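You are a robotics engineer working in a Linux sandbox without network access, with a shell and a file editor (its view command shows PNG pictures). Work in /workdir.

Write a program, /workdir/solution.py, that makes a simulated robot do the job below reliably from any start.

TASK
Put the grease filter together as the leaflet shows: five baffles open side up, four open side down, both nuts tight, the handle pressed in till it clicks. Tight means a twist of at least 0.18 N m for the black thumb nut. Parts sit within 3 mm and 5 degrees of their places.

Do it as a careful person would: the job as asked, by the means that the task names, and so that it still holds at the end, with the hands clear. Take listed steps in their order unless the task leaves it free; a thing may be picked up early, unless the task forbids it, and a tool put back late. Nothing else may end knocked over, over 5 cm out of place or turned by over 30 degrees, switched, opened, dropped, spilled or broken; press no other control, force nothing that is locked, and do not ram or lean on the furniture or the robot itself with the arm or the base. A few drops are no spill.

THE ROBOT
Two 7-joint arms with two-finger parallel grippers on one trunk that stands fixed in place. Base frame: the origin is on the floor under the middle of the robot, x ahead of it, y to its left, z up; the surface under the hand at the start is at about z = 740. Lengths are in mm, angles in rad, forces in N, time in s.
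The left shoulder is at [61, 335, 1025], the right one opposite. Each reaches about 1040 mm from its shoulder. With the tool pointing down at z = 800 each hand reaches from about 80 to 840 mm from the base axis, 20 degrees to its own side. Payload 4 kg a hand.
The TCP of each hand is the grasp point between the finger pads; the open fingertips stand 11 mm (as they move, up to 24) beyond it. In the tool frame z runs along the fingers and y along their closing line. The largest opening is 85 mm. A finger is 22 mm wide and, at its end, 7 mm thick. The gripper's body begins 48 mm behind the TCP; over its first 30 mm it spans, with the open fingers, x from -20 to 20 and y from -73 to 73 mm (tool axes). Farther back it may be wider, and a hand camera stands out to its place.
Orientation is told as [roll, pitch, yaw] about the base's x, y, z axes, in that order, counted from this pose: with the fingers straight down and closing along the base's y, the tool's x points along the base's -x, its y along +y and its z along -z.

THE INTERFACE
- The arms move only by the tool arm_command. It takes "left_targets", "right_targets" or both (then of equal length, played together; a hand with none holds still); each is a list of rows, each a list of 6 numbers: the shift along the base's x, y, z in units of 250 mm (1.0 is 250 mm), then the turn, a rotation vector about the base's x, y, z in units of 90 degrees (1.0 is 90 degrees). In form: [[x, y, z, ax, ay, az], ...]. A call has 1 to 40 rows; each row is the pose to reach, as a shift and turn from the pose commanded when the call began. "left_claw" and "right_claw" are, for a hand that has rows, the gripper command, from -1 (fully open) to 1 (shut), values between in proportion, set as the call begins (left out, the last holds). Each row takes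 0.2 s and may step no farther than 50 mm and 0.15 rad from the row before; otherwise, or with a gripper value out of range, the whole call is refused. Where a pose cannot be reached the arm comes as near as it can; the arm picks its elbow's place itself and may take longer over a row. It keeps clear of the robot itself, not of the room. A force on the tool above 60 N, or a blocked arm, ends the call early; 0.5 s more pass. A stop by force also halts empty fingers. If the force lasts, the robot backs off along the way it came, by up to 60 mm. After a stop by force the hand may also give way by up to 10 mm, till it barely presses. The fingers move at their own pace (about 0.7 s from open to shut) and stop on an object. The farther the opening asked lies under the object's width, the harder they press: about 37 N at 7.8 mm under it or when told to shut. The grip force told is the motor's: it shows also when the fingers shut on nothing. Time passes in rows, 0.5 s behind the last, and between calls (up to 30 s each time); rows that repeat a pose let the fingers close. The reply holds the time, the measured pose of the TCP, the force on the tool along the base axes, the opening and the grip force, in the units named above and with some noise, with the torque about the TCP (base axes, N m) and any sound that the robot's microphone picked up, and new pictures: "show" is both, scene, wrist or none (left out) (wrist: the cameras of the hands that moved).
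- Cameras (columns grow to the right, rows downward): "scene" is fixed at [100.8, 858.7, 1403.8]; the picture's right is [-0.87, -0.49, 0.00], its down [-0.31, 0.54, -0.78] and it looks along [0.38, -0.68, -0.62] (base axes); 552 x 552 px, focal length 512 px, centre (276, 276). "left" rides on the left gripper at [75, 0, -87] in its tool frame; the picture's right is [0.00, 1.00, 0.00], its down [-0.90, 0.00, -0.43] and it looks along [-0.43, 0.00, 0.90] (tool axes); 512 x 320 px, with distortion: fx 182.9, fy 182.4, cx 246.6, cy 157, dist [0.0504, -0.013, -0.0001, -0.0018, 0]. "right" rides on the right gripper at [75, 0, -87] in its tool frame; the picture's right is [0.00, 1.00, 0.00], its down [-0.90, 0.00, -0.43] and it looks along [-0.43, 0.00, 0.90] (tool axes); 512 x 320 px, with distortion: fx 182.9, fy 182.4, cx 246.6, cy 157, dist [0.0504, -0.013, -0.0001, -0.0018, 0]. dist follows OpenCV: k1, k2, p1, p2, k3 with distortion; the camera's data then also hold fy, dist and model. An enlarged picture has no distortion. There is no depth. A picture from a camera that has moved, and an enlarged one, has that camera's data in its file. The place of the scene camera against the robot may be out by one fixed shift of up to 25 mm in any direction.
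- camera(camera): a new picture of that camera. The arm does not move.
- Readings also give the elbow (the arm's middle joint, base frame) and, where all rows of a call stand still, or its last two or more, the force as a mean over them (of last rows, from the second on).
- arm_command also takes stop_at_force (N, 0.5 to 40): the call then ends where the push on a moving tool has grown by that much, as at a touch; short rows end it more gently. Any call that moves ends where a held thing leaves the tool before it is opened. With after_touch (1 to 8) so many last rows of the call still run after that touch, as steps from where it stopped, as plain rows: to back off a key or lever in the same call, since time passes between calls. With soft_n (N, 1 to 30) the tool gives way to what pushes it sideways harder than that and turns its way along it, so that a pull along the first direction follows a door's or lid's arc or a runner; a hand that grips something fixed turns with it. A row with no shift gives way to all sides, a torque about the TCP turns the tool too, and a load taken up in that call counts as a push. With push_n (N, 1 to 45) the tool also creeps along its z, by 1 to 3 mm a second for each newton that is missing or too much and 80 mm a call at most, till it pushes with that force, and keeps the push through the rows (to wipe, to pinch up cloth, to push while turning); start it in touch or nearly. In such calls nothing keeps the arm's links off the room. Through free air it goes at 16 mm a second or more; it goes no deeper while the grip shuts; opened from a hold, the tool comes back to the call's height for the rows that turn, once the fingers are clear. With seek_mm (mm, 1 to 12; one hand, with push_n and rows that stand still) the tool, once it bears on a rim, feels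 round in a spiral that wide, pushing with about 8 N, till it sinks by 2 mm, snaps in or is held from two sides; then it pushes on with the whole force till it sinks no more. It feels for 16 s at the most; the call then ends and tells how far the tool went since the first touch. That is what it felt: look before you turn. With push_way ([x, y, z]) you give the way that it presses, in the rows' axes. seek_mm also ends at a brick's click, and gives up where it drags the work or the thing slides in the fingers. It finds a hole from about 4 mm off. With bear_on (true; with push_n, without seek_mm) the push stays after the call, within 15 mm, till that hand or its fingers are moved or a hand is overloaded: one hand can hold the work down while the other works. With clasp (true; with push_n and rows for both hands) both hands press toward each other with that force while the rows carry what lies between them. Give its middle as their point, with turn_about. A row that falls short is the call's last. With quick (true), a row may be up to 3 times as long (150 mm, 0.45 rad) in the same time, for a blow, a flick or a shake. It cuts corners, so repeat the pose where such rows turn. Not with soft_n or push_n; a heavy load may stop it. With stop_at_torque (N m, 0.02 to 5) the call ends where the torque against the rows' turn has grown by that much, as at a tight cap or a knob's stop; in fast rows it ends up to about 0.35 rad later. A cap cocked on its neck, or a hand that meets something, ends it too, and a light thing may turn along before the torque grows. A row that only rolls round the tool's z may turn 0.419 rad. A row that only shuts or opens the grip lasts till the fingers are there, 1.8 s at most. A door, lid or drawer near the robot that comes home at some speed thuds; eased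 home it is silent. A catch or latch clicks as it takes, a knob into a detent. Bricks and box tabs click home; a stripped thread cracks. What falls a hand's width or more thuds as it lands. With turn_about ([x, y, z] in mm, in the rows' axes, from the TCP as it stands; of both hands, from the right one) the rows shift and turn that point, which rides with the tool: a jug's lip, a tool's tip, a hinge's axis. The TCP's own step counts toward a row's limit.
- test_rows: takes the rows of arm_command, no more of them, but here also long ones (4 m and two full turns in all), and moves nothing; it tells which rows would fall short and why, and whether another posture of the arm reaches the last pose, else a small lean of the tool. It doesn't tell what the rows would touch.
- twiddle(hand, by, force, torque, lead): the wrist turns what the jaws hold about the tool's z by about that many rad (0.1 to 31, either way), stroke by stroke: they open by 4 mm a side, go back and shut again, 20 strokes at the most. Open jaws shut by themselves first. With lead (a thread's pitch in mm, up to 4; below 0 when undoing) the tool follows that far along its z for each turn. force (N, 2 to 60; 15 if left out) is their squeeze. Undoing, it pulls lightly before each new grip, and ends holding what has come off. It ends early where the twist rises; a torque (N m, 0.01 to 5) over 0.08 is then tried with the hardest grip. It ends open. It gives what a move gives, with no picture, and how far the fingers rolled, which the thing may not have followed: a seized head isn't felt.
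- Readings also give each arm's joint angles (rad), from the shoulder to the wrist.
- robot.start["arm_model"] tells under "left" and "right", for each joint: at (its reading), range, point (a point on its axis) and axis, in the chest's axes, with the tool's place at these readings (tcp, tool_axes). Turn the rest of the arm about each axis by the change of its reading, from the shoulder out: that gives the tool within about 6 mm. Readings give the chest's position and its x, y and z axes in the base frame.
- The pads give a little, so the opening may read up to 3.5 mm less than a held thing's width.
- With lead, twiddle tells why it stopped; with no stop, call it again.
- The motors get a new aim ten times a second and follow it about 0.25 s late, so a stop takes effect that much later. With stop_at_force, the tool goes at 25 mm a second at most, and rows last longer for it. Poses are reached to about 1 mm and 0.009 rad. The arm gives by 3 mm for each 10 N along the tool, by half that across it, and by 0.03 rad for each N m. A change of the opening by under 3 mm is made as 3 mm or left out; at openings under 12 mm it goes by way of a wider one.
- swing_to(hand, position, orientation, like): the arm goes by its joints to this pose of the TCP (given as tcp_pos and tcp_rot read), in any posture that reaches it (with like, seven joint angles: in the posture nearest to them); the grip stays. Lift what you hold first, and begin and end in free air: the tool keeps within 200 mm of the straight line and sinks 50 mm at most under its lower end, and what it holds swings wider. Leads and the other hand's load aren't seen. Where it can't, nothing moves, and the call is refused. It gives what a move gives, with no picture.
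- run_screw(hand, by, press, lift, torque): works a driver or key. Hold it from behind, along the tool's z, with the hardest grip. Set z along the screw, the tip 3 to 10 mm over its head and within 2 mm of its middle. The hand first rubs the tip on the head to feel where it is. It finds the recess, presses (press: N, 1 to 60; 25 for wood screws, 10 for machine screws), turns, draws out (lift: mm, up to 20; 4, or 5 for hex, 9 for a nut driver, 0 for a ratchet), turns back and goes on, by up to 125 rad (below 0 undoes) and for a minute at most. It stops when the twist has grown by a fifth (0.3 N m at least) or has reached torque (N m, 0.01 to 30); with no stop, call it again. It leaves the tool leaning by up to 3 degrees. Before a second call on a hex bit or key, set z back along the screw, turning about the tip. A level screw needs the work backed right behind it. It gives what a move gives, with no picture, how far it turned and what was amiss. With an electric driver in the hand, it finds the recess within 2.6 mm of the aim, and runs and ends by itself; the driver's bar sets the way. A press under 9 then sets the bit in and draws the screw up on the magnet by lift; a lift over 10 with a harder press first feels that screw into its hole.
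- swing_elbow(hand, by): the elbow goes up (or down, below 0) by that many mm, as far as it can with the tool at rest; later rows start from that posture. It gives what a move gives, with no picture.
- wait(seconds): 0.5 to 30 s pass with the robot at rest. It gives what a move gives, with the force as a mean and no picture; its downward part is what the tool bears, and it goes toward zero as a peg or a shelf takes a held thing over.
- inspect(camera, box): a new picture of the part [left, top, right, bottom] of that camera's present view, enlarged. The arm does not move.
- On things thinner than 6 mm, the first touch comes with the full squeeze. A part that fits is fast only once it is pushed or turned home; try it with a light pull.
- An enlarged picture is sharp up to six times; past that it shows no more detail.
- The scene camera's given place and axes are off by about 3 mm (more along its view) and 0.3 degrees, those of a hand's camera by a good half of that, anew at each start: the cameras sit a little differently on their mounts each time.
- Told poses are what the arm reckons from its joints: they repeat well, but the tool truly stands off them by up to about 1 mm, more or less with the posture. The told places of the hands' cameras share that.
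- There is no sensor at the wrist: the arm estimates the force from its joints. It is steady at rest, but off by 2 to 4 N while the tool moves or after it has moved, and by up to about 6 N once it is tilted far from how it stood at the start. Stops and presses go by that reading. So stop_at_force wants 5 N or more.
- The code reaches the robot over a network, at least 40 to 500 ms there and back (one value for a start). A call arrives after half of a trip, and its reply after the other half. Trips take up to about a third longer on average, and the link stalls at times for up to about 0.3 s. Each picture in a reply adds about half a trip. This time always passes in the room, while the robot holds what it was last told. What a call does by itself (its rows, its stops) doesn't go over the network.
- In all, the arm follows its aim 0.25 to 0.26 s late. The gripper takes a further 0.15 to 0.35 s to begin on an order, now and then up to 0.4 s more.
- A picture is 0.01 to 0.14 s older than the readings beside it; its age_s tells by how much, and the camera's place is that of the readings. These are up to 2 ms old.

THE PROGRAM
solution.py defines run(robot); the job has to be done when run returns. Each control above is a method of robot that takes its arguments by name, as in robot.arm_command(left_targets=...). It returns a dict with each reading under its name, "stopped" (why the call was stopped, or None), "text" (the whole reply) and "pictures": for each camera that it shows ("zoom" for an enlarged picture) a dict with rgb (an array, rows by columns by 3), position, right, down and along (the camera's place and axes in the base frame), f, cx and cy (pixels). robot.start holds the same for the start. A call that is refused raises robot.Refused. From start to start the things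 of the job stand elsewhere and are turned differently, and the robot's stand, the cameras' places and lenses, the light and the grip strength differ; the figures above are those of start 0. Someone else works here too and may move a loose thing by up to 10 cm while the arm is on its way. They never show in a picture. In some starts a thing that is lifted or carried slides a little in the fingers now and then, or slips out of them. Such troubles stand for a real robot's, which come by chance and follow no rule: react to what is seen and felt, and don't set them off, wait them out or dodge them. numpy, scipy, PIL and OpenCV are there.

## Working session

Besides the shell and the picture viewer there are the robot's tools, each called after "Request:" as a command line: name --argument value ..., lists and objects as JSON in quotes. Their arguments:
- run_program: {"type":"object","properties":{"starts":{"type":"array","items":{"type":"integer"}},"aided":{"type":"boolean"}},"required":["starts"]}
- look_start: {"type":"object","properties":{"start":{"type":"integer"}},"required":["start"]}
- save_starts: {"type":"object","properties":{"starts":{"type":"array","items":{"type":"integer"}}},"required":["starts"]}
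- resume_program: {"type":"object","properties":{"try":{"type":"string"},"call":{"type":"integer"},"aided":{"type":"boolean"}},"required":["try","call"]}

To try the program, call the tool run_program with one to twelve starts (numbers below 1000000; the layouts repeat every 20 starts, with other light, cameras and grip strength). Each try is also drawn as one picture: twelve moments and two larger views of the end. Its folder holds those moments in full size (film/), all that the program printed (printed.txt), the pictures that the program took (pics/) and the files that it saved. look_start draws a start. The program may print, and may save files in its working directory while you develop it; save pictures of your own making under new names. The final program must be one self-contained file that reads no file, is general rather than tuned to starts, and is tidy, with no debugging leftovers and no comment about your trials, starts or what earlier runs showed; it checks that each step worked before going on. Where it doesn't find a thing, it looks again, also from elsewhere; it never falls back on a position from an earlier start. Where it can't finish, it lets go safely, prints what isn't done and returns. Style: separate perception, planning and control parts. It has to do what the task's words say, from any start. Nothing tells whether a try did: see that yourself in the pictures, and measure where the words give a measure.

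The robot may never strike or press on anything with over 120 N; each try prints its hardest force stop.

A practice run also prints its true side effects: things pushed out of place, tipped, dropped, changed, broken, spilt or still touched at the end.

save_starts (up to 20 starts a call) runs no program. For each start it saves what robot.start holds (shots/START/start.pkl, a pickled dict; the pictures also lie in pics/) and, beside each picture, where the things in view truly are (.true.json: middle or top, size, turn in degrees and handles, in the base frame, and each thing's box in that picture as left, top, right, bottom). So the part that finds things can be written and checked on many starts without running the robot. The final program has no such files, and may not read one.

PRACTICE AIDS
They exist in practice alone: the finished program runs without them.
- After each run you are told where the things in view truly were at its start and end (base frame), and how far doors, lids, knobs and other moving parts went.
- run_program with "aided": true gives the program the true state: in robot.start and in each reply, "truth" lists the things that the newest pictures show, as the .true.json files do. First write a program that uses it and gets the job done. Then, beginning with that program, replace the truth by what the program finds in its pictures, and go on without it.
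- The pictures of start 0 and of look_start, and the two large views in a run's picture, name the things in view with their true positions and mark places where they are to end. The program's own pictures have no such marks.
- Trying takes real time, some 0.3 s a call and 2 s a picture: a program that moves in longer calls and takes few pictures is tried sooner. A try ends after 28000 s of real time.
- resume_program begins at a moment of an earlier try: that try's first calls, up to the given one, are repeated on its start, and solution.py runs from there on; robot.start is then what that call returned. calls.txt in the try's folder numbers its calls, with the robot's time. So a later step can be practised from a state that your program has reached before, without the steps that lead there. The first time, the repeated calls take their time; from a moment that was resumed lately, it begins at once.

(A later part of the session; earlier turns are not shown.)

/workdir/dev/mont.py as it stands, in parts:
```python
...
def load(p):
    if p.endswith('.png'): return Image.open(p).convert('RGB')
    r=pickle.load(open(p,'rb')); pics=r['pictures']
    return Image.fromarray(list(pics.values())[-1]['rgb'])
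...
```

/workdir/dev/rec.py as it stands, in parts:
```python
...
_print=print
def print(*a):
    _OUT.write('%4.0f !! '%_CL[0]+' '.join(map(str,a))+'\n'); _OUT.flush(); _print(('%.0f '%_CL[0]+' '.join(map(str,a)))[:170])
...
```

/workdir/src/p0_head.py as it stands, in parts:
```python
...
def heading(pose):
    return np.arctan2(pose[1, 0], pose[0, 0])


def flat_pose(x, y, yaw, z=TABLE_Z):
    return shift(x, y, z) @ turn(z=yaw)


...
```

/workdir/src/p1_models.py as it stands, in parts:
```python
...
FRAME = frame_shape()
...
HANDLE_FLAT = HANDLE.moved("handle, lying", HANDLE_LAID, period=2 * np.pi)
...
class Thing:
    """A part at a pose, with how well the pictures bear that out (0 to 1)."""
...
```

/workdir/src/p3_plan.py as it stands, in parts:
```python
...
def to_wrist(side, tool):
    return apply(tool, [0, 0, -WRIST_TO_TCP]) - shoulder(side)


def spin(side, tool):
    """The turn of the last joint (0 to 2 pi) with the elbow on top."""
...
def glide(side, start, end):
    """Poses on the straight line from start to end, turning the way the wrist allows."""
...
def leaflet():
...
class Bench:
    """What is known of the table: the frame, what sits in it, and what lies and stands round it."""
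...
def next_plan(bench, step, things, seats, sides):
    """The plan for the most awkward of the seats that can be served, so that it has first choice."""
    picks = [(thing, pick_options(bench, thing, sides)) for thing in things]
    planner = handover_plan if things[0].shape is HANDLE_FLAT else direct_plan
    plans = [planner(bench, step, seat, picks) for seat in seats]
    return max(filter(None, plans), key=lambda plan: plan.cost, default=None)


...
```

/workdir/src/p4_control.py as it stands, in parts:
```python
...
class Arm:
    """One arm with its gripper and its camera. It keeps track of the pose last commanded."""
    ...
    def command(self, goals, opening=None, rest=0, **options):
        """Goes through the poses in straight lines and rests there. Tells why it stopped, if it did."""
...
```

```bash
cd /workdir && cat src/p3_plan.py
```

```text
# ======================================================================================
# Planning
# ======================================================================================

UPPER_ARM, FOREARM, WRIST_TO_TCP = 420.8, 314.4, 309.5
NEAREST, FARTHEST = 270.0, 716.0        # the wrist's distance from the shoulder
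SPIN_MARGIN = 0.3                       # kept from the ends of the last joint


def shoulder(side):
    return np.array([61.0, side * 335.0, 1025.0])


def to_wrist(side, tool):
    return apply(tool, [0, 0, -WRIST_TO_TCP]) - shoulder(side)


def spin(side, tool):
    """The turn of the last joint (0 to 2 pi) with the elbow on top."""
    span = to_wrist(side, tool)
    length = np.linalg.norm(span)
    way = span / length
    cosine = np.clip((FOREARM ** 2 + length ** 2 - UPPER_ARM ** 2) / (2 * FOREARM * length), -1, 1)
    forearm = cosine * way - np.sqrt(1 - cosine ** 2) * unit(np.array([0, 0, 1.0]) - way[2] * way)
    x, y = np.cross(forearm, tool[:3, 2]) @ tool[:3, :2]
    return side * np.arctan2(-x, y) % (2 * np.pi)


def within_reach(side, tool):
    return (NEAREST < np.linalg.norm(to_wrist(side, tool)) < FARTHEST
            and abs(spin(side, tool) - np.pi) < np.pi - SPIN_MARGIN)


def wound_yaw(side, tool):
    """The tool's yaw, counted so that going from one to another keeps off the last joint's ends."""
    span = to_wrist(side, tool)
    near = np.arctan2(span[1], span[0]) + side * spin(side, tool)
    return near + wrap(np.arctan2(-tool[0, 1], tool[1, 1]) - near)


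def glide(side, start, end):
    """Poses on the straight line from start to end, turning the way the wrist allows."""
    first, last = wound_yaw(side, start), wound_yaw(side, end)
    unturned = [pose.copy() for pose in (start, end)]
    for pose, yaw in zip(unturned, (first, last)):
        pose[:3, :3] = turn(z=-yaw)[:3, :3] @ pose[:3, :3]
    distance, lean = gap(*unturned)
    count = int(max(1, np.ceil(distance / 44), np.ceil(np.hypot(last - first, lean) / 0.135)))
    poses = [blend(*unturned, (k + 1) / count) for k in range(count)]
    for k, pose in enumerate(poses):
        pose[:3, :3] = turn(z=first + (last - first) * (k + 1) / count)[:3, :3] @ pose[:3, :3]
    return poses


def placed_at(pose, x=None, y=None, z=None):
    """The pose with some of its coordinates replaced."""
    pose = pose.copy()
    pose[:3, 3] = [old if new is None else new for old, new in zip(pose[:3, 3], (x, y, z))]
    return pose


def route(side, start, end, height, middle):
    """Poses from start to end, no lower than that; the tool turns only in the open before `middle`."""
    def way_out(pose):
        lifted = placed_at(pose, z=max(height, pose[2, 3]))
        pulled = placed_at(lifted, x=min(pose[0, 3], middle[0]))
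        return [pose, lifted, pulled, placed_at(pulled, y=np.clip(pose[1, 3], middle[1] - 280, middle[1] + 280))]

    distance, angle = gap(start, end)
    if distance < 130 and angle < 0.4 and abs(wound_yaw(side, start) - wound_yaw(side, end)) < 0.4:
        stops = way_out(start)[:2] + way_out(end)[1::-1]
    else:
        stops = way_out(start) + way_out(end)[::-1]
    return [pose for a, b in zip(stops, stops[1:]) if max(gap(a, b)) > 1e-6 for pose in glide(side, a, b)]


@dataclass(eq=False)
class Grasp:
    """The tool's pose in a part's axes, and the openings before, during and after the hold."""
    tool: np.ndarray
    approach: float
    width: float
    release: float
    cost: float = 0.0


def grasp_at(x, y, tip_height, yaw, tilt, approach, width, release, cost=0.0):
    tool = tool_pose(x, y, tip_height + 11 * abs(np.sin(tilt)), yaw, tilt) @ shift(z=-tip_reach(width))
    return Grasp(tool, approach, width, release, cost)


def long_grasps(holds, offsets, tilts):
    """Grasps of a long part either way round, off its middle toward the camera and leaning."""
    return [grasp_at(-offset * np.cos(yaw), y, tip, yaw, tilt, *openings, cost + 0.15 * offset + 20 * tilt)
            for (y, tip, openings, cost), yaw, offset, tilt in product(holds, (0, np.pi), offsets, tilts)]


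GRASPS = {
    BAFFLE_UP: long_grasps([(0, 3.5, (46, 36, 43), 0), (16.8, 4, (14, 2.4, 12), 1), (-16.8, 4, (14, 2.4, 12), 1)],
                           (0, 25, 45), (0, 0.25, 0.5)),
    BAFFLE_DOWN: long_grasps([(0, 6, (46, 36, 43), 0), (0, 9, (42, 36, 43), 4)], (0, 25, 45), (0, 0.25, 0.5)),
    BAR: long_grasps([(0, 2.5, (34, 22, 32), 0)], (0, 20), (0, 0.25, 0.5, 0.65)),
    NUT: [grasp_at(0, 0, 3, yaw, 0, 40, 27.5, 38) for yaw in np.arange(18) * np.pi / 9],
    HANDLE: long_grasps([(0, 19.5, (30, 14, 30), 0)], (0,), (0, 0.25)),
    HANDLE_IN_BLOCK: long_grasps([(0, 19.5 + BLOCK_HEIGHT, (30, 14, 30), 0)], (0,), (0, 0.25)),
    HANDLE_FLAT: [grasp_at(x, 5.5, 2.5, yaw, 0, 28, 16, 30, cost)
                  for x in (PEG_X, -PEG_X) for yaw, cost in ((-np.pi / 2, 0), (np.pi / 2, 15))],
}
UPRIGHT = {HANDLE_FLAT: HANDLE_LAID, HANDLE_IN_BLOCK: shift(z=BLOCK_HEIGHT)}
LOOK_HEIGHT = 75.0                      # the tool above a grasp while it looks at the part
CARRY_HEIGHT = 78.0                     # a carried part's underside above the table
STROKE = 1.8                            # the turn of a nut in one stroke


@dataclass(eq=False)
class Step:
    """A step of the leaflet: the part, how it may be found, and its open seats in the frame's axes.

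    The part is lined up `hover` over its seat, and goes down without force to `free` over it.
    """
    name: str
    part: Shape
    found_as: tuple
    seats: list
    hover: float
    free: float = 0.0


def baffle_seats(ribs, height):
    return [shift(rib * RIB_PITCH, 0, height) @ turn(z=np.pi / 2) for rib in ribs]


def leaflet():
    upper, bar_top = 12.3, 42.4
    return [Step("outer baffles, open side up", BAFFLE_UP, (BAFFLE_UP,), baffle_seats((-4, 4), LEDGE_TOP), 42),
            Step("inner baffles, open side up", BAFFLE_UP, (BAFFLE_UP,), baffle_seats((-2, 2, 0), LEDGE_TOP), 42),
            Step("baffles, open side down", BAFFLE_DOWN, (BAFFLE_DOWN,), baffle_seats((-3, -1, 1, 3), upper), 33),
            Step("clamp bar", BAR, (BAR,), [shift(z=bar_top - BAR_HEIGHT)], 31),
            Step("thumb nuts", NUT, (NUT,), [shift(s * STUD_X, 0, bar_top) for s in (1, -1)], 19, 6.3),
            Step("handle", HANDLE, (HANDLE_FLAT, HANDLE_IN_BLOCK), [shift(z=bar_top)], 15, 8.5)]


def way_in(step, seat, side):
    """The part's poses from over its seat to where it can go straight down.

    A baffle dips one end in, brings it up to the wall, and then lets the other end follow.
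    """
    if step.part not in (BAFFLE_UP, BAFFLE_DOWN):
        return [raised(seat, step.hover - 3)]
    way = 1 if (shoulder(side) - seat[:3, 3]) @ seat[:3, 0] > 0 else -1
    end, rim = shift(way * BAFFLE_END), TABLE_Z + WALL_TOP - seat[2, 3]
    return [seat @ shift(way * along, 0, rim + height) @ end @ turn(y=way * dip) @ inverse(end)
            for along, height, dip in ((-2.2, 4, 0.07), (-2.2, -5, 0.07), (0.7, -5, 0.07), (0.7, -5, 0), (0.1, -8, 0))]


@dataclass
class Bench:
    """What is known of the table: the frame, what sits in it, and what lies and stands round it."""
    frame: Thing = None
    middle: np.ndarray = None
    seated: list = field(default_factory=list)
    loose: list = field(default_factory=list)
    obstacles: list = field(default_factory=list)
    refuted: list = field(default_factory=list)

    @property
    def parts(self):
        return [Thing(shape, self.frame.pose @ seat) for shape, seat in self.seated]

    def around(self, thing):
        """Everything else that fingers at this thing might meet."""
        return [other for other in (self.frame, *self.parts, *self.loose, *self.obstacles)
                if other is not thing and np.linalg.norm((other.at - thing.at)[:2]) < 420]


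def clearance(tool, opening, things):
    points = apply(tool, gripper_points(opening))
    return min((thing.distance(points) for thing in things), default=np.inf)


def station_cost(side, tool, lift, opening, things):
    """What speaks against working at this pose and above it; infinite where it can't be done."""
    if not (within_reach(side, tool) and within_reach(side, raised(tool, lift))):
        return np.inf
    room = clearance(tool, opening, things)
    if room < 1.0:
        return np.inf
    return 3 * max(0, 7 - room) + 0.15 * max(0, np.linalg.norm(to_wrist(side, raised(tool, lift))) - 680)


def passable(side, poses, opening, bench):
    return all(within_reach(side, pose) and clearance(pose, opening, bench.obstacles) > 1 for pose in poses)


def side_glance(bench, side, tool):
    """A pose beside the tool's, from which the camera sees a part's flank; None if there is no room."""
    poses = [tool @ shift(y=y) for y in (50, -50)]
    poses = [pose for pose in poses if passable(side, [pose], 60, bench)]
    return min(poses, key=lambda pose: np.linalg.norm(pose[:2, 3] - bench.middle), default=None)


def pick_options(bench, thing, sides=(1, -1)):
    """The (cost, side, grasp) of each way to take a thing."""
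    around = bench.around(thing)
    options = [(grasp.cost + station_cost(side, thing.pose @ grasp.tool, LOOK_HEIGHT, grasp.approach, around),
                side, grasp) for side in sides for grasp in GRASPS[thing.shape]]
    return [option for option in options if option[0] < np.inf]


def stroke_start(side, place):
    """The tool's yaw from which a stroke at that place keeps the camera on the robot's side."""
    span = place - shoulder(side)
    return np.arctan2(span[1], span[0]) + (0.45 + STROKE if side > 0 else -0.45)


def place_options(bench, step, seat, side, hold, release):
    """The (cost, turned seat) of each way round that a part, held like this, can go to its seat."""
    if step.part is NUT:
        tool = bench.frame.pose @ seat @ hold
        turns = [stroke_start(side, tool[:3, 3]) - np.arctan2(-tool[0, 1], tool[1, 1])]
    else:
        turns = [0, np.pi]
    lift = carry_lift(step, seat)
    seats = [seat @ turn(z=angle) for angle in turns]
    options = [(station_cost(side, bench.frame.pose @ turned @ hold, lift, release, [bench.frame]), turned)
               for turned in seats]
    return [option for option in options if option[0] < np.inf]


def carry_lift(step, seat):
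    """How high over its seat a part arrives."""
    return CARRY_HEIGHT - step.part.bounds[0, 2] - seat[2, 3]


@dataclass
class Plan:
    """Which hand takes which thing how, and which hand sets it on which seat, held how."""
    cost: float
    thing: Thing
    side: int
    grasp: Grasp
    seat: np.ndarray = None
    turned: np.ndarray = None
    meeting: np.ndarray = None
    second: Grasp = None

    @property
    def hold(self):
        """The tool's pose in the axes of the upright part."""
        return inverse(UPRIGHT.get(self.thing.shape, np.eye(4))) @ self.grasp.tool


def direct_plan(bench, step, seat, picks):
    """The best way for one hand to bring one of the things to the seat."""
    plans, places = [], {}
    for thing, options in picks:
        for cost, side, grasp in options:
            plan = Plan(cost, thing, side, grasp, seat)
            if (side, grasp) not in places:
                places[side, grasp] = place_options(bench, step, seat, side, plan.hold, grasp.release)
            for more, turned in places[side, grasp]:
                start, end = thing.pose @ grasp.tool, bench.frame.pose @ turned @ plan.hold
                more += 1.5 * abs(wound_yaw(side, start) - wound_yaw(side, end)) + 0.005 * gap(start, end)[0]
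                plans.append((replace(plan, cost=cost + more, turned=turned), start, end))
    for plan, start, end in sorted(plans, key=lambda entry: entry[0].cost)[:25]:
        end = raised(end, carry_lift(step, seat))
        if passable(plan.side, route(plan.side, start, end, end[2, 3], bench.middle), plan.grasp.approach, bench):
            return plan
    return None


def handover_plan(bench, step, seat, picks):
    """The best way for one hand to hold a lying handle upright, and for the other to seat it."""
    plans = []
    for thing, options in picks:
        for (cost, side, grasp), yaw, second in product(options, np.arange(12) * np.pi / 6, GRASPS[HANDLE]):
            meeting = flat_pose(min(430, bench.middle[0] - 30), 0, yaw, TABLE_Z + 200)
            plan = Plan(cost + second.cost, thing, side, grasp, seat, None, meeting, second)
            start, giver, taker = raised(thing.pose @ grasp.tool, 180), meeting @ plan.hold, meeting @ second.tool
            if -side * giver[1, 2] < 0.8 or not within_reach(-side, raised(taker, 60)):
                continue
            for more, turned in place_options(bench, step, seat, -side, second.tool, second.release):
                more += 10 * abs(giver[0, 2]) + abs(spin(side, start) - spin(side, giver))
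                more += abs(spin(-side, taker) - spin(-side, bench.frame.pose @ turned @ second.tool))
                plans.append((replace(plan, cost=plan.cost + more, turned=turned), start, giver))
    for plan, start, giver in sorted(plans, key=lambda entry: entry[0].cost):
        if passable(plan.side, glide(plan.side, start, giver), plan.grasp.width, bench):
            return plan
    return None


def next_plan(bench, step, things, seats, sides):
    """The plan for the most awkward of the seats that can be served, so that it has first choice."""
    picks = [(thing, pick_options(bench, thing, sides)) for thing in things]
    planner = handover_plan if things[0].shape is HANDLE_FLAT else direct_plan
    plans = [planner(bench, step, seat, picks) for seat in seats]
    return max(filter(None, plans), key=lambda plan: plan.cost, default=None)


WALL_GRASPS = [grasp_at(s * STUD_X, t * 45, 23, yaw, 0, 26, 13.3, 26)
               for s in (1, -1) for t in (1, -1) for yaw in (np.pi / 2, -np.pi / 2)]


def slide_plan(bench, step, things):
    """The (side, grasp, shift) of the shortest free slide of the frame that brings a seat into reach."""
    sides = {side for thing in things for _, side, _ in pick_options(bench, thing)}
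    others = bench.loose + bench.obstacles
    shifts = sorted(product(range(0, -200, -10), range(-200, 201, 10)), key=lambda way: np.hypot(*way))
    for way in shifts[1:]:
        slid = shift(*way) @ bench.frame.pose
        if not any(np.linalg.norm(((slid @ seat)[:3, 3] - shoulder(side))[:2]) < 688
                   for seat in step.seats for side in sides):
            continue
        swept = [Thing(FRAME, blend(bench.frame.pose, slid, share)) for share in np.linspace(0.3, 1, 6)]
        if any(frame.overlaps(other, 14) for frame in swept for other in others):
            continue
        around = bench.loose + bench.obstacles + bench.parts
        options = [(sum(station_cost(side, pose @ grasp.tool, LOOK_HEIGHT, grasp.approach, around)
                        for pose in (bench.frame.pose, slid)) + 0.02 * np.linalg.norm(to_wrist(side, slid @ grasp.tool)),
                    side, grasp) for side in (1, -1) for grasp in WALL_GRASPS]
        cost, side, grasp = min(options, key=lambda option: option[0])
        if cost < np.inf:
            return side, grasp, shift(*way)
    return None
```

```bash
cd /workdir && cat src/p4_control.py; cat dev/rec.py dev/mk.sh dev/ed.py
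```

```text
# ======================================================================================
# Control
# ======================================================================================

class Arm:
    """One arm with its gripper and its camera. It keeps track of the pose last commanded."""

    def __init__(self, robot, name):
        self.robot, self.name = robot, name
        self.side = 1 if name == "left" else -1
        self.lens = robot.start["pictures"][name]
        self.read(robot.start)
        self.aim = self.pose
        self.told_mount = self.mount = inverse(self.pose) @ camera_pose(self.lens)

    def read(self, reply):
        roll, pitch, yaw = reply[self.name + "_tcp_rot"]
        self.pose = shift(*reply[self.name + "_tcp_pos"]) @ turn(z=yaw) @ turn(y=pitch) @ turn(x=roll) @ TOOL_DOWN
        self.opening = reply[self.name + "_grip_width"]
        self.reply = reply

    def call(self, control, **arguments):
        """Runs a control that leaves the arm commanded to where it then stands."""
        try:
            self.read(getattr(self.robot, control)(hand=self.name, **arguments))
        except self.robot.Refused as refusal:
            raise Trouble(f"{control} was refused: {refusal}") from None
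        self.aim = self.pose
        return self.reply

    def command(self, goals, opening=None, rest=0, **options):
        """Goes through the poses in straight lines and rests there. Tells why it stopped, if it did."""
        poses = [self.aim]
        for goal in goals:
            poses += between(poses[-1], goal, 46, 0.145)
        poses = poses[1:] + poses[-1:] * rest
        if opening is not None:
            options[self.name + "_claw"] = float(np.clip(1 - 2 * opening / 85, -1, 1))
        for first in range(0, len(poses), 40):
            part = poses[first:first + 40]
            rows = [[*map(float, (pose[:3, 3] - self.aim[:3, 3]) / 250),
                     *map(float, rotvec(pose @ inverse(self.aim)) / (np.pi / 2))] for pose in part]
            try:
                self.read(self.robot.arm_command(**{self.name + "_targets": rows}, **options))
            except self.robot.Refused as refusal:
                raise Trouble(f"a move was refused: {refusal}") from None
            short = any("out of reach" in key for key in self.reply)
            if short or self.reply["stopped"] or "push_n" in options:
                self.aim = self.pose
                return self.reply["stopped"] or ("it fell short" if short else None)
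            self.aim = blend(part[-1], self.pose, 0.3)
        return None

    def move(self, *goals, **options):
        """A move through free air."""
        stopped = self.command(goals, **options)
        if stopped:
            raise Trouble(f"the {self.name} arm stopped: {stopped}")

    def settle(self, goal):
        """A short, exact move: what the arm is still off by sideways is made up for."""
        self.move(goal, rest=1)
        for _ in range(3):
            reached = placed_at(self.pose, z=goal[2, 3])
            distance, angle = gap(reached, goal)
            log("settle", inverse(goal) @ self.pose)
            if distance > 2.5 or (distance < 0.4 and angle < 0.006):
                return
            self.aim = blend(goal, reached, 0.7)
            self.move(goal, rest=1)

    def probe(self, goal, force):
        """Goes slowly toward the goal till it gets there or touches something."""
        stopped = self.command([goal], stop_at_force=force)
        if stopped and "as much as was asked" not in stopped:
            raise Trouble(f"the {self.name} arm stopped: {stopped}")

    def height_over(self, pose):
        return self.pose[2, 3] - pose[2, 3]

    def grip(self, opening):
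        self.move(opening=opening, rest=4)

    def holds(self, grasp):
        return self.opening > 1.2 and abs(self.opening - grasp.width) < 3

    def look(self, box):
        picture = self.robot.inspect(camera=self.name, box=[int(edge) for edge in box])["pictures"]["zoom"]
        return View(picture, self.pose, self.mount, self.opening)

    def look_at(self, points):
        """An enlarged view that holds those points, as far as the camera sees them."""
        local = apply(inverse(self.pose @ self.mount), points)
        pixels = self.lens["f"] * local[:, :2] / np.maximum(local[:, 2:], 1.0) + (self.lens["cx"], self.lens["cy"])
        low, high = (np.clip(edge, 0, (512, 270)) for edge in (pixels.min(0) - 12, pixels.max(0) + 12))
        half = np.array([256, 160]) * np.clip(((high - low) / (512, 320)).max(), 0.4, 1)
        middle = np.clip((low + high) / 2, half, (512, 320) - half)
        return self.look(np.rint([*middle - half, *middle + half]))


# ---- dev recording
import pickle, time
np.set_printoptions(precision=1,suppress=True,linewidth=200)
_look=Arm.look; _N=[0]; _OUT=open('log.txt','w'); _T0=time.time(); _CL=[0]; _NC=[0]
def _rlook(self,box):
    v=_look(self,box); _N[0]+=1; v.n=_N[0]
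    pickle.dump(dict(picture=v.picture,tool=v.tool,mount=v.mount,opening=self.opening,name=self.name),open('v%03d.pkl'%v.n,'wb'))
    return v
Arm.look=_rlook
_read=Arm.read
def _rread(self,r):
    _read(self,r); _CL[0]=r['clock']
    if r.get('heard'): _OUT.write('   HEARD %s t=%.0f\n'%(r['heard'],r['clock']))
Arm.read=_rread
def d6(T): return np.r_[T[:3,3],np.degrees(rotvec(T))]
def _fmt(x):
    if isinstance(x,Thing): return '<%s %s %.1f s=%.2f>'%(x.shape.name.replace('baffle, open side ',''),x.at,np.degrees(heading(x.pose)),x.support)
    if isinstance(x,View): return '#%d'%x.n
    if isinstance(x,TableMap): return '#%d-%d'%(x.views[0].n,x.views[-1].n)
    if isinstance(x,Arm): return '%s %s w=%.1f F=%s %s'%(x.name[0],x.pose[:3,3],x.opening,x.reply[x.name+'_wrist_force'],(x.reply['stopped'] or '')[-50:] if 'was asked' not in (x.reply['stopped'] or '') else 'touch')
    if isinstance(x,Plan): return 'side %d cost %.1f %s grasp %s tilt %.0f w %.0f seat %s'%(x.side,x.cost,_fmt(x.thing),apply(x.grasp.tool,[0,0,23]),np.degrees(np.arccos(-x.grasp.tool[2,2])),x.grasp.width,x.seat[:3,3])
    if isinstance(x,np.ndarray) and x.shape==(4,4): return str(d6(x))
    if isinstance(x,float): return '%.2f'%x
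    return str(x)
def log(*a):
    if a[0]=='settle': _OUT.write('       ~%s\n'%_fmt(a[1])); return
    _OUT.write('%4.0f '%_CL[0]+('\n     ' if a[0]=='survey' else ' ').join(_fmt(x) for x in a if x is not None)+'\n'); _OUT.flush()
    for v in a:
        if isinstance(v,View) and len(getattr(v,'noted',[]))<6:
            v.noted=getattr(v,'noted',[])+[(t.shape.name,t.pose.copy(),t.support) for t in a if isinstance(t,Thing)][:1]
            pickle.dump(v.noted,open('v%03d.things'%v.n,'wb'))
        if isinstance(v,TableMap):
            pickle.dump(([w.n for w in v.views],[w.mount for w in v.views],[(t.shape.name,t.pose.copy(),t.support,t.shape.boxes) for t in a if isinstance(t,Thing)]),open('survey%03d.pkl'%v.views[0].n,'wb'))
_print=print
def print(*a):
    _OUT.write('%4.0f !! '%_CL[0]+' '.join(map(str,a))+'\n'); _OUT.flush(); _print(('%.0f '%_CL[0]+' '.join(map(str,a)))[:170])
_run=run
def run(robot):
    _run(robot); _print('real %.0f s, cpu %.0f s, %d pictures'%(time.time()-_T0,time.process_time(),_N[0]))
#!/bin/bash
# usage: mk.sh [extra dev files]
cd /workdir; cat src/p*.py "$@" > solution.py; python3 -m py_compile solution.py
def sub(f,a,b,n=1):
    f='/workdir/src/'+f; s=open(f).read(); assert s.count(a)>=1,(f,a); open(f,'w').write(s.replace(a,b) if n==0 else s.replace(a,b,n))
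def span(f,a,b,new):
    f='/workdir/src/'+f; s=open(f).read(); i=s.index(a); j=s.index(b,i+1) if b else len(s); open(f,'w').write(s[:i]+new+s[j:])
P0,P1,P2,P3,P4,P5='p0_head.py p1_models.py p2_percep.py p3_plan.py p4_control.py p5_job.py'.split()
```

```bash
cd /workdir && cat src/p5_job.py
```

```text
# ======================================================================================
# The job
# ======================================================================================

SURVEY_BOX, FINGERS_BOX, SEAT_BOX = [108, 0, 404, 185], [136, 150, 356, 287], [36, 0, 456, 262]
SURVEY_STOPS = [(400, 640), (400, 460), (400, 260), (400, 60), (580, 60), (580, 260), (580, 460), (580, 640)]
TRAVEL_Z = TABLE_Z + 135
NUT_TORQUE, HANDLE_PUSH = 0.3, 32


def log(*a): pass


class Job:
    def __init__(self, robot):
        self.arms = {1: Arm(robot, "left"), -1: Arm(robot, "right")}
        self.steps = leaflet()
        self.bench = Bench()
        self.held = {}                  # for a side: the grasp, and the tool's pose where it was taken

    # ---- moving about

    def unfold(self):
        """Brings both arms into the posture that the planning reckons with."""
        for side in (-1, 1):
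            arm = self.arms[side]
            arm.move(placed_at(arm.aim, z=max(1100, arm.aim[2, 3])), opening=85)
            arm.call("swing_to", position=[400, side * 420, 1100], orientation=[0, 0, side * np.pi / 2],
                     like=[-side * 0.25, 0.1, 0, 1.6, 0, 1.5, 1.8])

    def travel(self, arm, goal, height=TRAVEL_Z, **options):
        middle = (500, 0) if self.bench.middle is None else self.bench.middle
        arm.move(*route(arm.side, arm.aim, goal, height, middle), rest=1, **options)

    def park(self, arm):
        rest = tool_pose(400, arm.side * 540, 1060, arm.side * np.pi / 2)
        if gap(arm.aim, rest)[0] > 20:
            self.travel(arm, rest)

    def hand(self, side):
        """That arm, with the other one out of its way."""
        self.park(self.arms[-side])
        return self.arms[side]

    # ---- looking

    def sweep(self, arm):
        """Views of that arm's half of the table. The first sweep also finds how the camera is mounted."""
        self.park(arm)
        views, fingers = [], []
        for x, y in SURVEY_STOPS:
            stop = tool_pose(x, arm.side * y, 1060, arm.side * np.pi / 2)
            arm.move(*glide(arm.side, arm.aim, stop), opening=85, rest=1)
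            views.append(arm.look(SURVEY_BOX))
            if arm.mount is arm.told_mount and x > 500:
                fingers.append(arm.look(FINGERS_BOX))
        if fingers:
            arm.mount = true_mount(fingers)
        for view in views:
            view.mount = arm.mount
        self.park(arm)
        return views

    def survey(self, step):
        """Looks over the whole table, and at which seats of the present step are filled."""
        bench = self.bench
        table = TableMap([view for side in (-1, 1) for view in self.sweep(self.hand(side))], (120, -720), (940, 860))
        bench.frame = find_frame(table, bench.frame, bench.parts)
        for seat in () if step.free else step.seats:
            if self.seat_support(step.part, seat, table.views) > 0.48:
                self.tick_off(step, seat)
        if bench.middle is None:
            bench.middle = bench.frame.at[:2].copy()
        wanted = [(shapes, sum(len(each.seats) for each in self.steps if each.found_as[0] in shapes))
                  for shapes in ((BAFFLE_UP, BAFFLE_DOWN), (BAR,), (NUT,), (HANDLE_FLAT, HANDLE_IN_BLOCK))]
        bench.loose = find_loose(table, bench.frame, wanted + [((BLOCK,), 1)], bench.refuted)
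        bench.obstacles = find_obstacles(table, bench.loose)
        log("survey", table, bench.frame, *bench.loose, *bench.obstacles)

    def examine(self, arm, thing, station):
        """Goes to a station over a loose thing, and measures it and its neighbours from close by."""
        bench, views = self.bench, []
        for pose in (side_glance(bench, arm.side, station), station):
            if pose is not None:
                self.travel(arm, pose, opening=60)
                views.append(arm.look_at(thing.corners))
        seen = fit_lying(thing, views, 7, bench.around(thing))
        log("examine", *views, seen, (seen.at - thing.at)[:2])
        if seen.support < 0.45:
            bench.refuted.append(thing)
            raise Trouble(f"no {thing.shape.name} is where one was seen")
        thing.shape, thing.pose = seen.shape, seen.pose
        for neighbour in bench.loose:
            if neighbour is not thing and neighbour.overlaps(thing, 35):
                seen = fit(neighbour, views, slack_of(neighbour.shape, 4), bench.around(neighbour))
                if seen.support > 0.5:
                    neighbour.pose = seen.pose

    def sight_frame(self, view, reach, blockers=()):
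        """Measures the frame anew in that view."""
        bench = self.bench
        frame = fit(bench.frame, [view], [reach, reach, 1, 0, 0, reach / 150], [*blockers, *bench.parts])
        log("frame", view, frame, (frame.at - bench.frame.at)[:2])
        if frame.support < 0.35:
            raise Trouble("the frame is not where it was")
        frame.pose[2, 3] = TABLE_Z
        bench.frame = frame

    # ---- taking and letting go

    def close_on(self, arm, tool, grasp):
        """Comes down from above with open fingers and grips."""
        arm.move(raised(tool, 42), opening=grasp.approach, rest=2)
        arm.settle(raised(tool, 30))
        arm.probe(tool, 8)
        if arm.height_over(tool) > 2.5:
            raise Trouble("the fingers met something on their way down")
        arm.grip(0)
        self.held[arm.side] = grasp, tool
        log("grip", arm)
        if not arm.holds(grasp):
            raise Trouble("the grip is not as wide as the part")

    def release(self, arm):
        grasp, _ = self.held.pop(arm.side)
        arm.grip(grasp.release)

    def let_go(self):
        """Puts back what the hands hold and lifts them clear."""
        for side, arm in self.arms.items():
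            if side in self.held:
                grasp, origin = self.held[side]
                if arm.holds(grasp) and gap(arm.aim, origin)[0] > 5:
                    self.travel(arm, raised(origin, 60))
                    arm.probe(origin, 6)
                self.release(arm)
            if arm.pose[2, 3] < TRAVEL_Z:
                arm.move(placed_at(arm.aim, z=TRAVEL_Z))

    def take(self, step, plan):
        """Looks at the thing again and picks it up. Gives the plan as that look has changed it."""
        arm, thing = self.hand(plan.side), plan.thing
        self.examine(arm, thing, raised(thing.pose @ plan.grasp.tool, LOOK_HEIGHT))
        if thing.shape not in step.found_as:
            raise Trouble(f"what was to be taken is a {thing.shape.name}")
        plan = next_plan(self.bench, step, [thing], [plan.seat], [plan.side])
        if not plan:
            raise Trouble(f"there is no room to take the {thing.shape.name}")
        tool = thing.pose @ plan.grasp.tool
        if max(np.divide(gap(arm.aim, raised(tool, LOOK_HEIGHT)), (10, 0.1))) > 1:
            self.travel(arm, raised(tool, LOOK_HEIGHT))
        self.close_on(arm, tool, plan.grasp)
        self.bench.loose.remove(thing)
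        arm.move(raised(arm.aim, CARRY_HEIGHT))
        return plan

    def hand_over(self, plan):
        """Turns the handle upright and passes it to the other hand."""
        giver, taker = self.arms[plan.side], self.arms[-plan.side]
        giver.move(placed_at(giver.aim, z=TABLE_Z + 205))
        giver.move(*glide(giver.side, giver.aim, plan.meeting @ plan.hold), rest=1)
        self.travel(taker, raised(plan.meeting @ plan.second.tool, 55), opening=85)
        handle = Thing(HANDLE, giver.pose @ inverse(plan.hold))
        view = taker.look_at(handle.corners)
        handle = fit(handle, [view], [3, 3, 3, 0.04, 0.02, 0.02], [Thing(gripper_shape(giver.opening), giver.pose)])
        log("handover", view, handle, handle.at - plan.meeting[:3, 3])
        if handle.support < 0.4:
            raise Trouble("the handle is not to be seen in the hand")
        self.close_on(taker, flat_pose(*handle.at[:2], heading(handle.pose), handle.at[2]) @ plan.second.tool, plan.second)
        self.release(giver)
        giver.move(giver.aim @ shift(z=-80))
        giver.move(*glide(giver.side, giver.aim, tool_pose(400, giver.side * 420, 1020, giver.side * np.pi / 2)))
        self.park(giver)

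    # ---- fitting

    def align(self, arm, step, hold, reach):
        """Sees the frame and the held part in one view. Gives the tool's pose in the part's axes."""
        view = arm.look(SEAT_BOX)
        part = Thing(step.part, view.tool @ inverse(hold))
        seen = fit_in_hand(part, view)
        log("hold", view, seen, inverse(part.pose) @ seen.pose)
        if seen.support < 0.35:
            raise Trouble(f"the {step.part.name} does not sit in the fingers as it should")
        self.sight_frame(view, reach, [seen])
        return inverse(seen.pose) @ view.tool

    def lower(self, arm, step, seat, hold):
        """Carries the part over its seat and lowers it as far as it goes freely. Gives the seated tool pose."""
        bench = self.bench
        arrival = raised(bench.frame.pose @ seat @ hold, carry_lift(step, seat))
        self.travel(arm, arrival, arrival[2, 3])
        for _ in range(2):
            hold = self.align(arm, step, hold, 7)
            arm.move(raised(bench.frame.pose @ seat @ hold, step.hover), rest=1)
            hold = self.align(arm, step, hold, 2)
            for pose in way_in(step, bench.frame.pose @ seat, arm.side):
                arm.settle(pose @ hold)
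            goal = bench.frame.pose @ seat @ hold
            arm.probe(raised(goal, step.free - 1), 6)
            log("lowered", arm, inverse(goal) @ arm.pose)
            if step.free and arm.height_over(goal) > step.free + 2.5:
                arm.command([], rest=2, push_n=9, seek_mm=3, push_way=[0, 0, -1])
                log("sought", arm, inverse(goal) @ arm.pose)
            if arm.height_over(goal) < step.free + 2.5:
                return goal
            arm.move(raised(goal, carry_lift(step, seat)), rest=1)
        raise Trouble(f"the {step.part.name} does not go into its seat")

    def tighten(self, arm, goal):
        """Turns the nut down in short strokes until the twist has risen."""
        turned = 0.0
        while turned < 60:
            reply = arm.call("twiddle", by=STROKE, lead=1.0, torque=NUT_TORQUE)
            self.held.pop(arm.side, None)
            turned += max(reply["fingers rolled"], 0.3)
            if reply["stopped"]:
                break
            arm.move(placed_at(goal, *arm.pose[:2, 3]))
        log("tightened", arm, turned, inverse(goal) @ arm.pose, arm.pose[:2, 3] - goal[:2, 3])
        if "torque asked for" not in (reply["stopped"] or ""):
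            raise Trouble("the nut does not come tight")

    def press(self, arm, goal):
        """Presses the handle in until it clicks."""
        for options in ({}, {"seek_mm": 2}):
            arm.command([], rest=8, push_n=HANDLE_PUSH, push_way=[0, 0, -1], **options)
            log("pressed", arm, inverse(goal) @ arm.pose)
            if "heard" in arm.reply or arm.height_over(goal) < 1.5:
                return
        raise Trouble("the handle does not click in")

    def seat_support(self, part, seat, views):
        """How well the views bear out that the part sits in that seat."""
        bench = self.bench
        seen = fit(Thing(part, bench.frame.pose @ seat), views, slack_of(part, 1.8), [bench.frame, *bench.parts])
        log("confirm", views[-1], seen, inverse(bench.frame.pose @ seat) @ seen.pose)
        return seen.support

    def confirm(self, arm, step, seat):
        """Lifts the hand and makes sure, if need be from a second place, that the part sits in its seat."""
        station = raised(arm.aim, 85)
        for pose in (station, side_glance(self.bench, arm.side, station)):
            if pose is not None:
                arm.move(pose)
                arm.grip(60)
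                view = arm.look(SEAT_BOX)
                self.sight_frame(view, 5, [Thing(step.part, self.bench.frame.pose @ seat)])
                if self.seat_support(step.part, seat, [view]) > 0.45:
                    return
        raise Trouble(f"the {step.part.name} is not seen in its seat")

    def slide_frame(self, step, things):
        """Draws the frame by its wall to where a seat comes within reach."""
        plan = slide_plan(self.bench, step, things)
        if not plan:
            raise Trouble(f"the seats of the {step.name} are out of reach")
        side, grasp, way = plan
        log("slide", side, way[:2, 3])
        arm = self.hand(side)
        self.travel(arm, raised(self.bench.frame.pose @ grasp.tool, LOOK_HEIGHT), opening=46)
        self.sight_frame(arm.look(SEAT_BOX), 5)
        self.close_on(arm, self.bench.frame.pose @ grasp.tool, grasp)
        try:
            arm.probe(way @ arm.aim, 25)
        finally:
            self.release(arm)
        self.bench.frame.pose = shift(*(arm.pose - self.bench.frame.pose @ grasp.tool)[:2, 3]) @ self.bench.frame.pose
        arm.move(raised(arm.aim, 110))
        self.sight_frame(arm.look(SEAT_BOX), 9)

    def fit_one(self, step):
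        """Fills one seat of the step."""
        things = [thing for thing in self.bench.loose if thing.shape in step.found_as]
        if not things:
            raise Trouble(f"no part for the {step.name} is to be seen")
        plan = next_plan(self.bench, step, things, step.seats, (1, -1))
        if not plan:
            return self.slide_frame(step, things)
        log("plan", plan)
        plan = self.take(step, plan)
        arm, hold = self.arms[plan.side], plan.hold
        if plan.second:
            self.hand_over(plan)
            arm, hold = self.arms[-plan.side], plan.second.tool
        goal = self.lower(arm, step, plan.turned, hold)
        if step.part is NUT:
            self.tighten(arm, goal)
        else:
            if step.part is HANDLE:
                self.press(arm, goal)
            self.release(arm)
        self.confirm(arm, step, plan.turned)
        self.tick_off(step, plan.seat)

    def tick_off(self, step, seat):
        step.seats = [other for other in step.seats if other is not seat]
        self.bench.seated.append((step.part, seat))

    def assemble(self):
        self.unfold()
        surveyed = False
        for step in self.steps:
            setbacks = 0
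            while step.seats:
                try:
                    if surveyed:
                        self.fit_one(step)
                    else:
                        self.survey(step)
                        surveyed = True
                except Trouble as trouble:
                    print(f"Setback with the {step.name}: {trouble}")
                    setbacks += 1
                    if setbacks > 2:
                        raise
                    self.let_go()
                    surveyed = False

    def finish(self):
        self.let_go()
        for arm in self.arms.values():
            self.park(arm)


def run(robot):
    job = Job(robot)
    for part in (job.assemble, job.finish):
        try:
            part()
        except Trouble as trouble:
            print(f"Given up: {trouble}")
    missing = [step.name for step in job.steps if step.seats]
    print("Not done: " + "; ".join(missing) if missing else "The filter is assembled.")
```

```bash
cd /workdir && ls runs | tail -20; tail -40 runs/016_start24/log.txt | grep -v '~' | cut -c1-220; tail -30 runs/016_start24/calls.txt | cut -c1-250
```

```text
010_start18
010_start2
010_start5
010_start6
010_start7
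011_start8
012_start8
013_start8
014_start20
014_start21
014_start22
014_start25
015_start21
016_start23
016_start24
016_start26
016_start27
016_start28
016_start29
017_start26
1537 grip r [ 436.6 -143.   766.8] w=16.0 F=[0.7, -0.5, 1.2] 
1544 !! Setback with the handle: the right arm stopped: it fell short
1606 survey
     #164-179
     <frame [534.9  16.7 740. ] 179.6 s=0.58>
     <handle block [ 497.3 -252.3  740. ] 89.8 s=0.81>
     <handle, lying [ 431.  -181.2  740. ] 78.0 s=0.80>
     <obstacle [816. 761. 740.] 0.0 s=1.00>
     <obstacle [ 557. -595.  740.] 0.0 s=1.00>
     <obstacle [ 709. -603.  740.] 0.0 s=1.00>
     <obstacle [ 654. -603.  740.] 0.0 s=1.00>
     <obstacle [ 601. -603.  740.] 0.0 s=1.00>
1606 plan side -1 cost 2.6 <handle, lying [ 431.  -181.2  740. ] 78.0 s=0.80> grasp [36.   5.5  3.9] tilt 0 w 16 seat [ 0.   0.  42.4]
1622 examine #180 #181 <handle, lying [ 433.9 -180.   740. ] 77.6 s=0.71> [2.9 1.1]
1632 grip r [ 436.1 -143.3  767.2] w=16.0 F=[-0.2, 0.4, 0.7] 
1639 !! Setback with the handle: the right arm stopped: it fell short
1701 survey
     #182-197
     <frame [535.   16.7 740. ] 179.5 s=0.58>
     <handle block [ 497.3 -252.3  740. ] 89.8 s=0.81>
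     <handle, lying [ 431.2 -181.6  740. ] 78.0 s=0.80>
     <obstacle [815. 759. 740.] 0.0 s=1.00>
     <obstacle [ 557. -595.  740.] 0.0 s=1.00>
     <obstacle [ 708. -602.  740.] 0.0 s=1.00>
     <obstacle [ 654. -602.  740.] 0.0 s=1.00>
     <obstacle [ 600. -602.  740.] 0.0 s=1.00>
1701 plan side -1 cost 2.6 <handle, lying [ 431.2 -181.6  740. ] 78.0 s=0.80> grasp [36.   5.5  3.9] tilt 0 w 16 seat [ 0.   0.  42.4]
1717 examine #198 #199 <handle, lying [ 434.  -180.6  740. ] 78.1 s=0.71> [2.8 1. ]
1727 grip r [ 436.4 -144.6  766.9] w=16.0 F=[0.8, 1.3, 0.9] 
1734 !! Setback with the handle: the right arm stopped: it fell short
1734 !! Given up: the right arm stopped: it fell short
1750 !! Not done: handle
802 1687.7 s arm_command
803 1687.8 s inspect
804 1690.0 s arm_command
805 1690.2 s inspect
806 1692.2 s arm_command
807 1692.4 s inspect
808 1694.6 s arm_command
809 1694.8 s inspect
810 1697.0 s arm_command
811 1697.2 s inspect
812 1701.3 s arm_command
813 1714.7 s arm_command
814 1715.0 s inspect
815 1716.8 s arm_command
816 1717.0 s inspect
817 1718.6 s arm_command
818 1719.7 s arm_command
819 1720.7 s arm_command
820 1722.0 s arm_command
821 1723.1 s arm_command
822 1725.0 s arm_command
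823 1727.1 s arm_command
824 1728.2 s arm_command
825 1729.5 s arm_command
826 1734.0 s arm_command
827 1738.9 s arm_command
828 1742.0 s arm_command
829 1743.9 s arm_command
830 1745.2 s arm_command
831 1750.2 s arm_command
```

```bash
cd /workdir && cat dev/x_touch.py | head -40; grep -n "frame\|slide" runs/016_start24/log.txt | grep -v '~' | head -12 | cut -c1-200; python3 - <<'E'
import pickle
s=pickle.load(open('/workdir/shots/0/start.pkl','rb'))
for j in s['arm_model']['right']['joints'] if isinstance(s['arm_model']['right'],dict) and 'joints' in s['arm_model']['right'] else [s['arm_model']['right']]: print(j)
E
```

```text
def resume(robot,mounts):
    st=dict(robot.camera(camera='left')); pics=dict(st['pictures']); pics.update(robot.camera(camera='right')['pictures'])
    base=dict(robot.wait(seconds=0.5)); base['pictures']=pics
    class P:
        start=base
        def __getattr__(s,k): return getattr(robot,k)
    arms={n:Arm(P(),n) for n in mounts}
    for n,a in arms.items(): a.mount=placed_at(a.mount,*mounts[n])
    return arms
def zoom(a,pt,half=42):
    l=apply(inverse(a.pose@a.mount),pt); u=a.lens['f']*l[:2]/l[2]+(a.lens['cx'],a.lens['cy'])
    h=np.array([half,half*0.625]); u=np.clip(u,h,(512,320)-h); return a.look(np.rint([*u-h,*u+h]))
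def run(robot):
    _print(robot.start['text'][-400:])
    A=resume(robot,dict(right=(75.87,0.12,-84.5),left=(76.4,-1.74,-86.96))); L,R=A['left'],A['right']
    _print(L.pose)
    zoom(L,[645,-117,770]); zoom(L,[455,-120,770])
    for x in (640,460):
        R.move(*glide(-1,R.aim,tool_pose(x,-330,1000,np.pi/2)),rest=1)
        R.move(tool_pose(x+(-40 if x>600 else 40),-235,880,np.pi/2,-0.35),rest=2)
        zoom(R,[x,-118,775],50)
        R.move(tool_pose(x,-330,1000,np.pi/2))
5:     <frame [660.4 115.  740. ] 177.0 s=0.53>
28: 109 frame #27 <frame [661.1 114.4 740.5] 177.2 s=0.77> [ 0.7 -0.6]
30: 110 frame #28 <frame [661.2 114.3 740.2] 177.1 s=0.76> [ 0.1 -0.1]
45: 135 frame #29 <frame [660.2 114.9 740. ] 177.4 s=0.68> [-1.   0.6]
52: 154 frame #32 <frame [661.  115.8 739.7] 177.4 s=0.71> [0.8 0.9]
54: 156 frame #33 <frame [661.  115.7 739.9] 177.4 s=0.70> [ 0.1 -0.1]
68: 178 frame #34 <frame [660.7 115.7 739.8] 177.4 s=0.75> [-0.3 -0. ]
77: 200 frame #37 <frame [660.4 115.5 740.1] 177.4 s=0.58> [-0.4 -0.2]
79: 202 frame #38 <frame [660.3 115.3 740.5] 177.4 s=0.78> [-0.  -0.2]
95: 228 frame #39 <frame [660.1 115.4 740.1] 177.4 s=0.72> [-0.2  0.1]
102:     <frame [659.4 115.9 740. ] 177.2 s=0.50>
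126: 327 frame #58 <frame [661.7 114.2 740.1] 177.4 s=0.76> [ 2.3 -1.8]
{'at': [-0.86394, 0.61401, -1.55422, 1.56748, 0.61418, 1.56347, 2.45044], 'range': [[-3.05433, 3.05433], [-2.19911, 2.19911], [-3.05433, 3.05433], [0.03491, 2.53073], [-3.05433, 3.05433], [-2.04204, 2.04204], [-3.05433, 3.05433]], 'point': [[60.0, -330.0, -128.4], [55.9, -333.5, 0.0], [129.8, -429.8, 171.9], [205.2, -518.0, 347.6], [362.5, -381.0, 349.8], [443.9, -313.3, 349.1], [443.9, -313.2, 181.6]], 'axis': [[0.0, 0.0, 1.0], [0.7604, 0.6494, 0.0], [-0.3742, 0.4381, -0.8173], [-0.5182, 0.6321, 0.5761], [-0.7703, -0.6377, 0.0068], [-0.6377, 0.7703, -0.0003], [-0.0005, -0.0001, 1.0]], 'slides': [False, False, False, False, False, False, False], 'tcp': [444.0, -313.2, 39.6], 'tool_axes': [[-1.0, -0.0003, -0.0005], [-0.0003, 1.0, 0.0001], [0.0005, 0.0001, -1.0]]}
```

```bash
cd /workdir && cat > dev/x_ho.py <<'E'


def run(robot):
    st=robot.start
    _print(st['right_tcp_pos'],st['right_tcp_rot'],st['right_joint angles'],st['right_elbow'])
    base=dict(robot.wait(seconds=0.5)); base['pictures']=dict(robot.camera(camera='right')['pictures'])
    class P:
        start=base
        def __getattr__(s,k): return getattr(robot,k)
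    R=Arm(P(),'right')
    b=Bench(frame=Thing(FRAME,flat_pose(535,16.7,np.radians(179.5))),middle=np.array([660.4,115]))
    h=Thing(HANDLE_FLAT,flat_pose(434,-180.6,np.radians(78.1))); b.loose=[h]
    step=leaflet()[-1]
    plan=next_plan(b,step,[h],step.seats,(1,-1))
    giver=plan.meeting@plan.hold
    _print(plan.side,giver,np.degrees(heading(plan.meeting)))
    for p in glide(-1,R.aim,giver):
        s=R.command([p])
        _print(p[:3,3],np.array(R.reply['right_joint angles']).round(2).tolist(),round(spin(-1,p),2),round(np.linalg.norm(to_wrist(-1,p))),s)
        if s: _print(R.reply['text'][-700:]); break
E
dev/mk.sh dev/rec.py dev/x_ho.py
```

```text
(no output)
```

Request:
resume_program --try "runs/016_start24" --call 825

```text
start 24: the program ran to its end; ended at 1749 s after 21 calls; force stops 0; side effects: filter grip is still touched; picture: runs/018_start24/film.png
truly, at the start (base frame, mm): filter frame middle [662.0, 115.0, 768.0], turned -3.0 degrees; steel baffle middle [670.0, 272.0, 749.0], turned -93.0 degrees; steel baffle middle [673.0, 338.0, 749.0], turned -91.0 degrees; steel baffle middle [665.0, 392.0, 749.0], turned -90.0 degrees; steel baffle middle [622.0, 452.0, 749.0], turned -89.0 degrees; steel baffle middle [731.0, 555.0, 749.0], turned 119.0 degrees; steel baffle middle [611.0, -73.0, 749.0], turned -97.0 degrees; steel baffle middle [642.0, -159.0, 749.0], turned -89.0 degrees; steel baffle middle [721.0, -239.0, 749.0], turned -76.0 degrees; steel baffle middle [630.0, -332.0, 749.0], turned -79.0 degrees; clamp bar middle [486.0, 365.0, 746.0], turned 91.0 degrees; black thumb nut middle [441.0, 30.0, 747.0], turned -84.0 degrees; black thumb nut middle [427.0, -297.0, 747.0], turned -113.0 degrees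; black filter handle middle [435.0, -179.0, 747.0], turned 78.0 degrees; handle block middle [500.0, -250.0, 747.0], turned -90.0 degrees
truly, at the end (base frame, mm): filter frame middle [537.0, 16.0, 768.0], turned 0.0 degrees; steel baffle middle [438.0, 18.0, 752.0], turned 179.0 degrees; steel baffle middle [638.0, 16.0, 752.0], turned 180.0 degrees; steel baffle middle [588.0, 17.0, 752.0], turned 180.0 degrees; steel baffle middle [538.0, 16.0, 752.0], turned -1.0 degrees; steel baffle middle [488.0, 17.0, 752.0], turned 180.0 degrees; steel baffle middle [613.0, 17.0, 761.0], turned 179.0 degrees; steel baffle middle [563.0, 16.0, 761.0], turned 179.0 degrees; steel baffle middle [462.0, 18.0, 761.0], turned 179.0 degrees; steel baffle middle [513.0, 17.0, 761.0], turned -1.0 degrees; clamp bar middle [536.0, 15.0, 777.0], turned 179.0 degrees; black thumb nut middle [410.0, 17.0, 790.0], turned -108.0 degrees; black thumb nut middle [664.0, 15.0, 790.0], turned -122.0 degrees; black filter handle middle [378.0, -65.0, 935.0], turned -51.0 degrees; handle block middle [500.0, -250.0, 747.0], turned -90.0 degrees
[436.4, -144.5, 945.0] [-0.004, -0.002, -0.211] [-0.073, 0.482, -0.768, 1.73, 0.377, 1.086, 2.112] [249.9, -350.8, 1400.1]
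-1 [[  0.   -1.    0.  394. ]
 [ -0.    0.    1.  -19.9]
 [ -1.   -0.   -0.  945.5]
 [  0.    0.    0.    1. ]] 180.0
[ 435.1 -140.7  945.3] [-0.03, 0.45, -0.73, 1.76, 0.39, 1.04, 1.96] 0.87 472 None
[ 433.9 -137.3  945.3] [0.03, 0.43, -0.68, 1.78, 0.4, 1.02, 1.81] 1.06 467 None
[ 432.8 -133.8  945.3] [0.12, 0.41, -0.63, 1.79, 0.44, 1.02, 1.62] 1.26 465 None
[ 431.6 -130.4  945.3] [0.2, 0.41, -0.58, 1.78, 0.47, 1.04, 1.45] 1.46 467 None
[ 430.4 -126.9  945.3] [0.27, 0.42, -0.54, 1.77, 0.49, 1.07, 1.28] 1.65 471 None
[ 429.2 -123.5  945.3] [0.35, 0.44, -0.49, 1.74, 0.52, 1.12, 1.12] 1.83 479 None
[ 428.1 -120.   945.3] [0.42, 0.47, -0.45, 1.7, 0.52, 1.18, 0.97] 1.99 490 None
[ 426.9 -116.6  945.3] [0.48, 0.5, -0.41, 1.66, 0.53, 1.25, 0.84] 2.14 504 None
[ 425.7 -113.1  945.3] [0.53, 0.54, -0.38, 1.59, 0.52, 1.34, 0.73] 2.26 520 None
[ 424.6 -109.7  945.4] [0.57, 0.59, -0.34, 1.52, 0.5, 1.42, 0.63] 2.38 538 None
[ 423.4 -106.2  945.4] [0.6, 0.64, -0.3, 1.44, 0.47, 1.5, 0.53] 2.48 557 None
[ 422.2 -102.8  945.4] [0.63, 0.69, -0.27, 1.36, 0.44, 1.58, 0.45] 2.57 576 None
[421.  -99.3 945.4] [0.64, 0.74, -0.24, 1.28, 0.39, 1.67, 0.38] 2.66 595 None
[419.9 -95.9 945.4] [0.65, 0.79, -0.21, 1.19, 0.35, 1.75, 0.3] 2.75 613 None
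[418.7 -92.4 945.4] [0.64, 0.85, -0.18, 1.11, 0.29, 1.84, 0.24] 2.83 630 None
[417.5 -89.  945.4] [0.63, 0.9, -0.15, 1.03, 0.23, 1.92, 0.16] 2.92 645 None
[416.3 -85.5 945.4] [0.61, 0.95, -0.13, 0.94, 0.17, 2.0, 0.08] 3.0 658 None
[415.1 -82.1 945.4] [0.64, 0.98, 0.04, 0.89, 0.02, 2.05, 0.07] 3.1 669 None
[414.  -78.6 945.4] [0.64, 0.98, 0.04, 0.89, 0.02, 2.05, 0.07] 3.2 677 it fell short
s: [-1.304, 0.405, -1.089, 1.534, 0.358, 1.422, 1.765]
left_elbow: [94.0, 487.1, 1414.0]
right_tcp_pos: [414.7, -82.2, 944.6]
right_tcp_rot: [-0.007, -0.781, -2.459]
right_wrist_force: [1.1, 0.4, -0.1]
right_ft_torque: [-0.14, 0.15, 0.11]
right_grip_width: 16.0
right_grasp_force: 32.4
right_joint angles: [0.642, 0.983, 0.035, 0.89, 0.016, 2.049, 0.07]
right_elbow: [344.1, -125.0, 1258.1]
right hand out of reach, approached as far as the arm can: row 1 (row 1: joint 6 at its end (1 is at the shoulder); short by 4.0 mm and 0.14 rad)
right joints allow a turn about the tool's z of: [3.142, -2.967]
chest position: [0.1, 0.1, 1024.8]
chest axes: [[1.0, 0.0, 0.0], [0.0, 1.0, 0.0], [0.0, 0.0, 1.0]]
```

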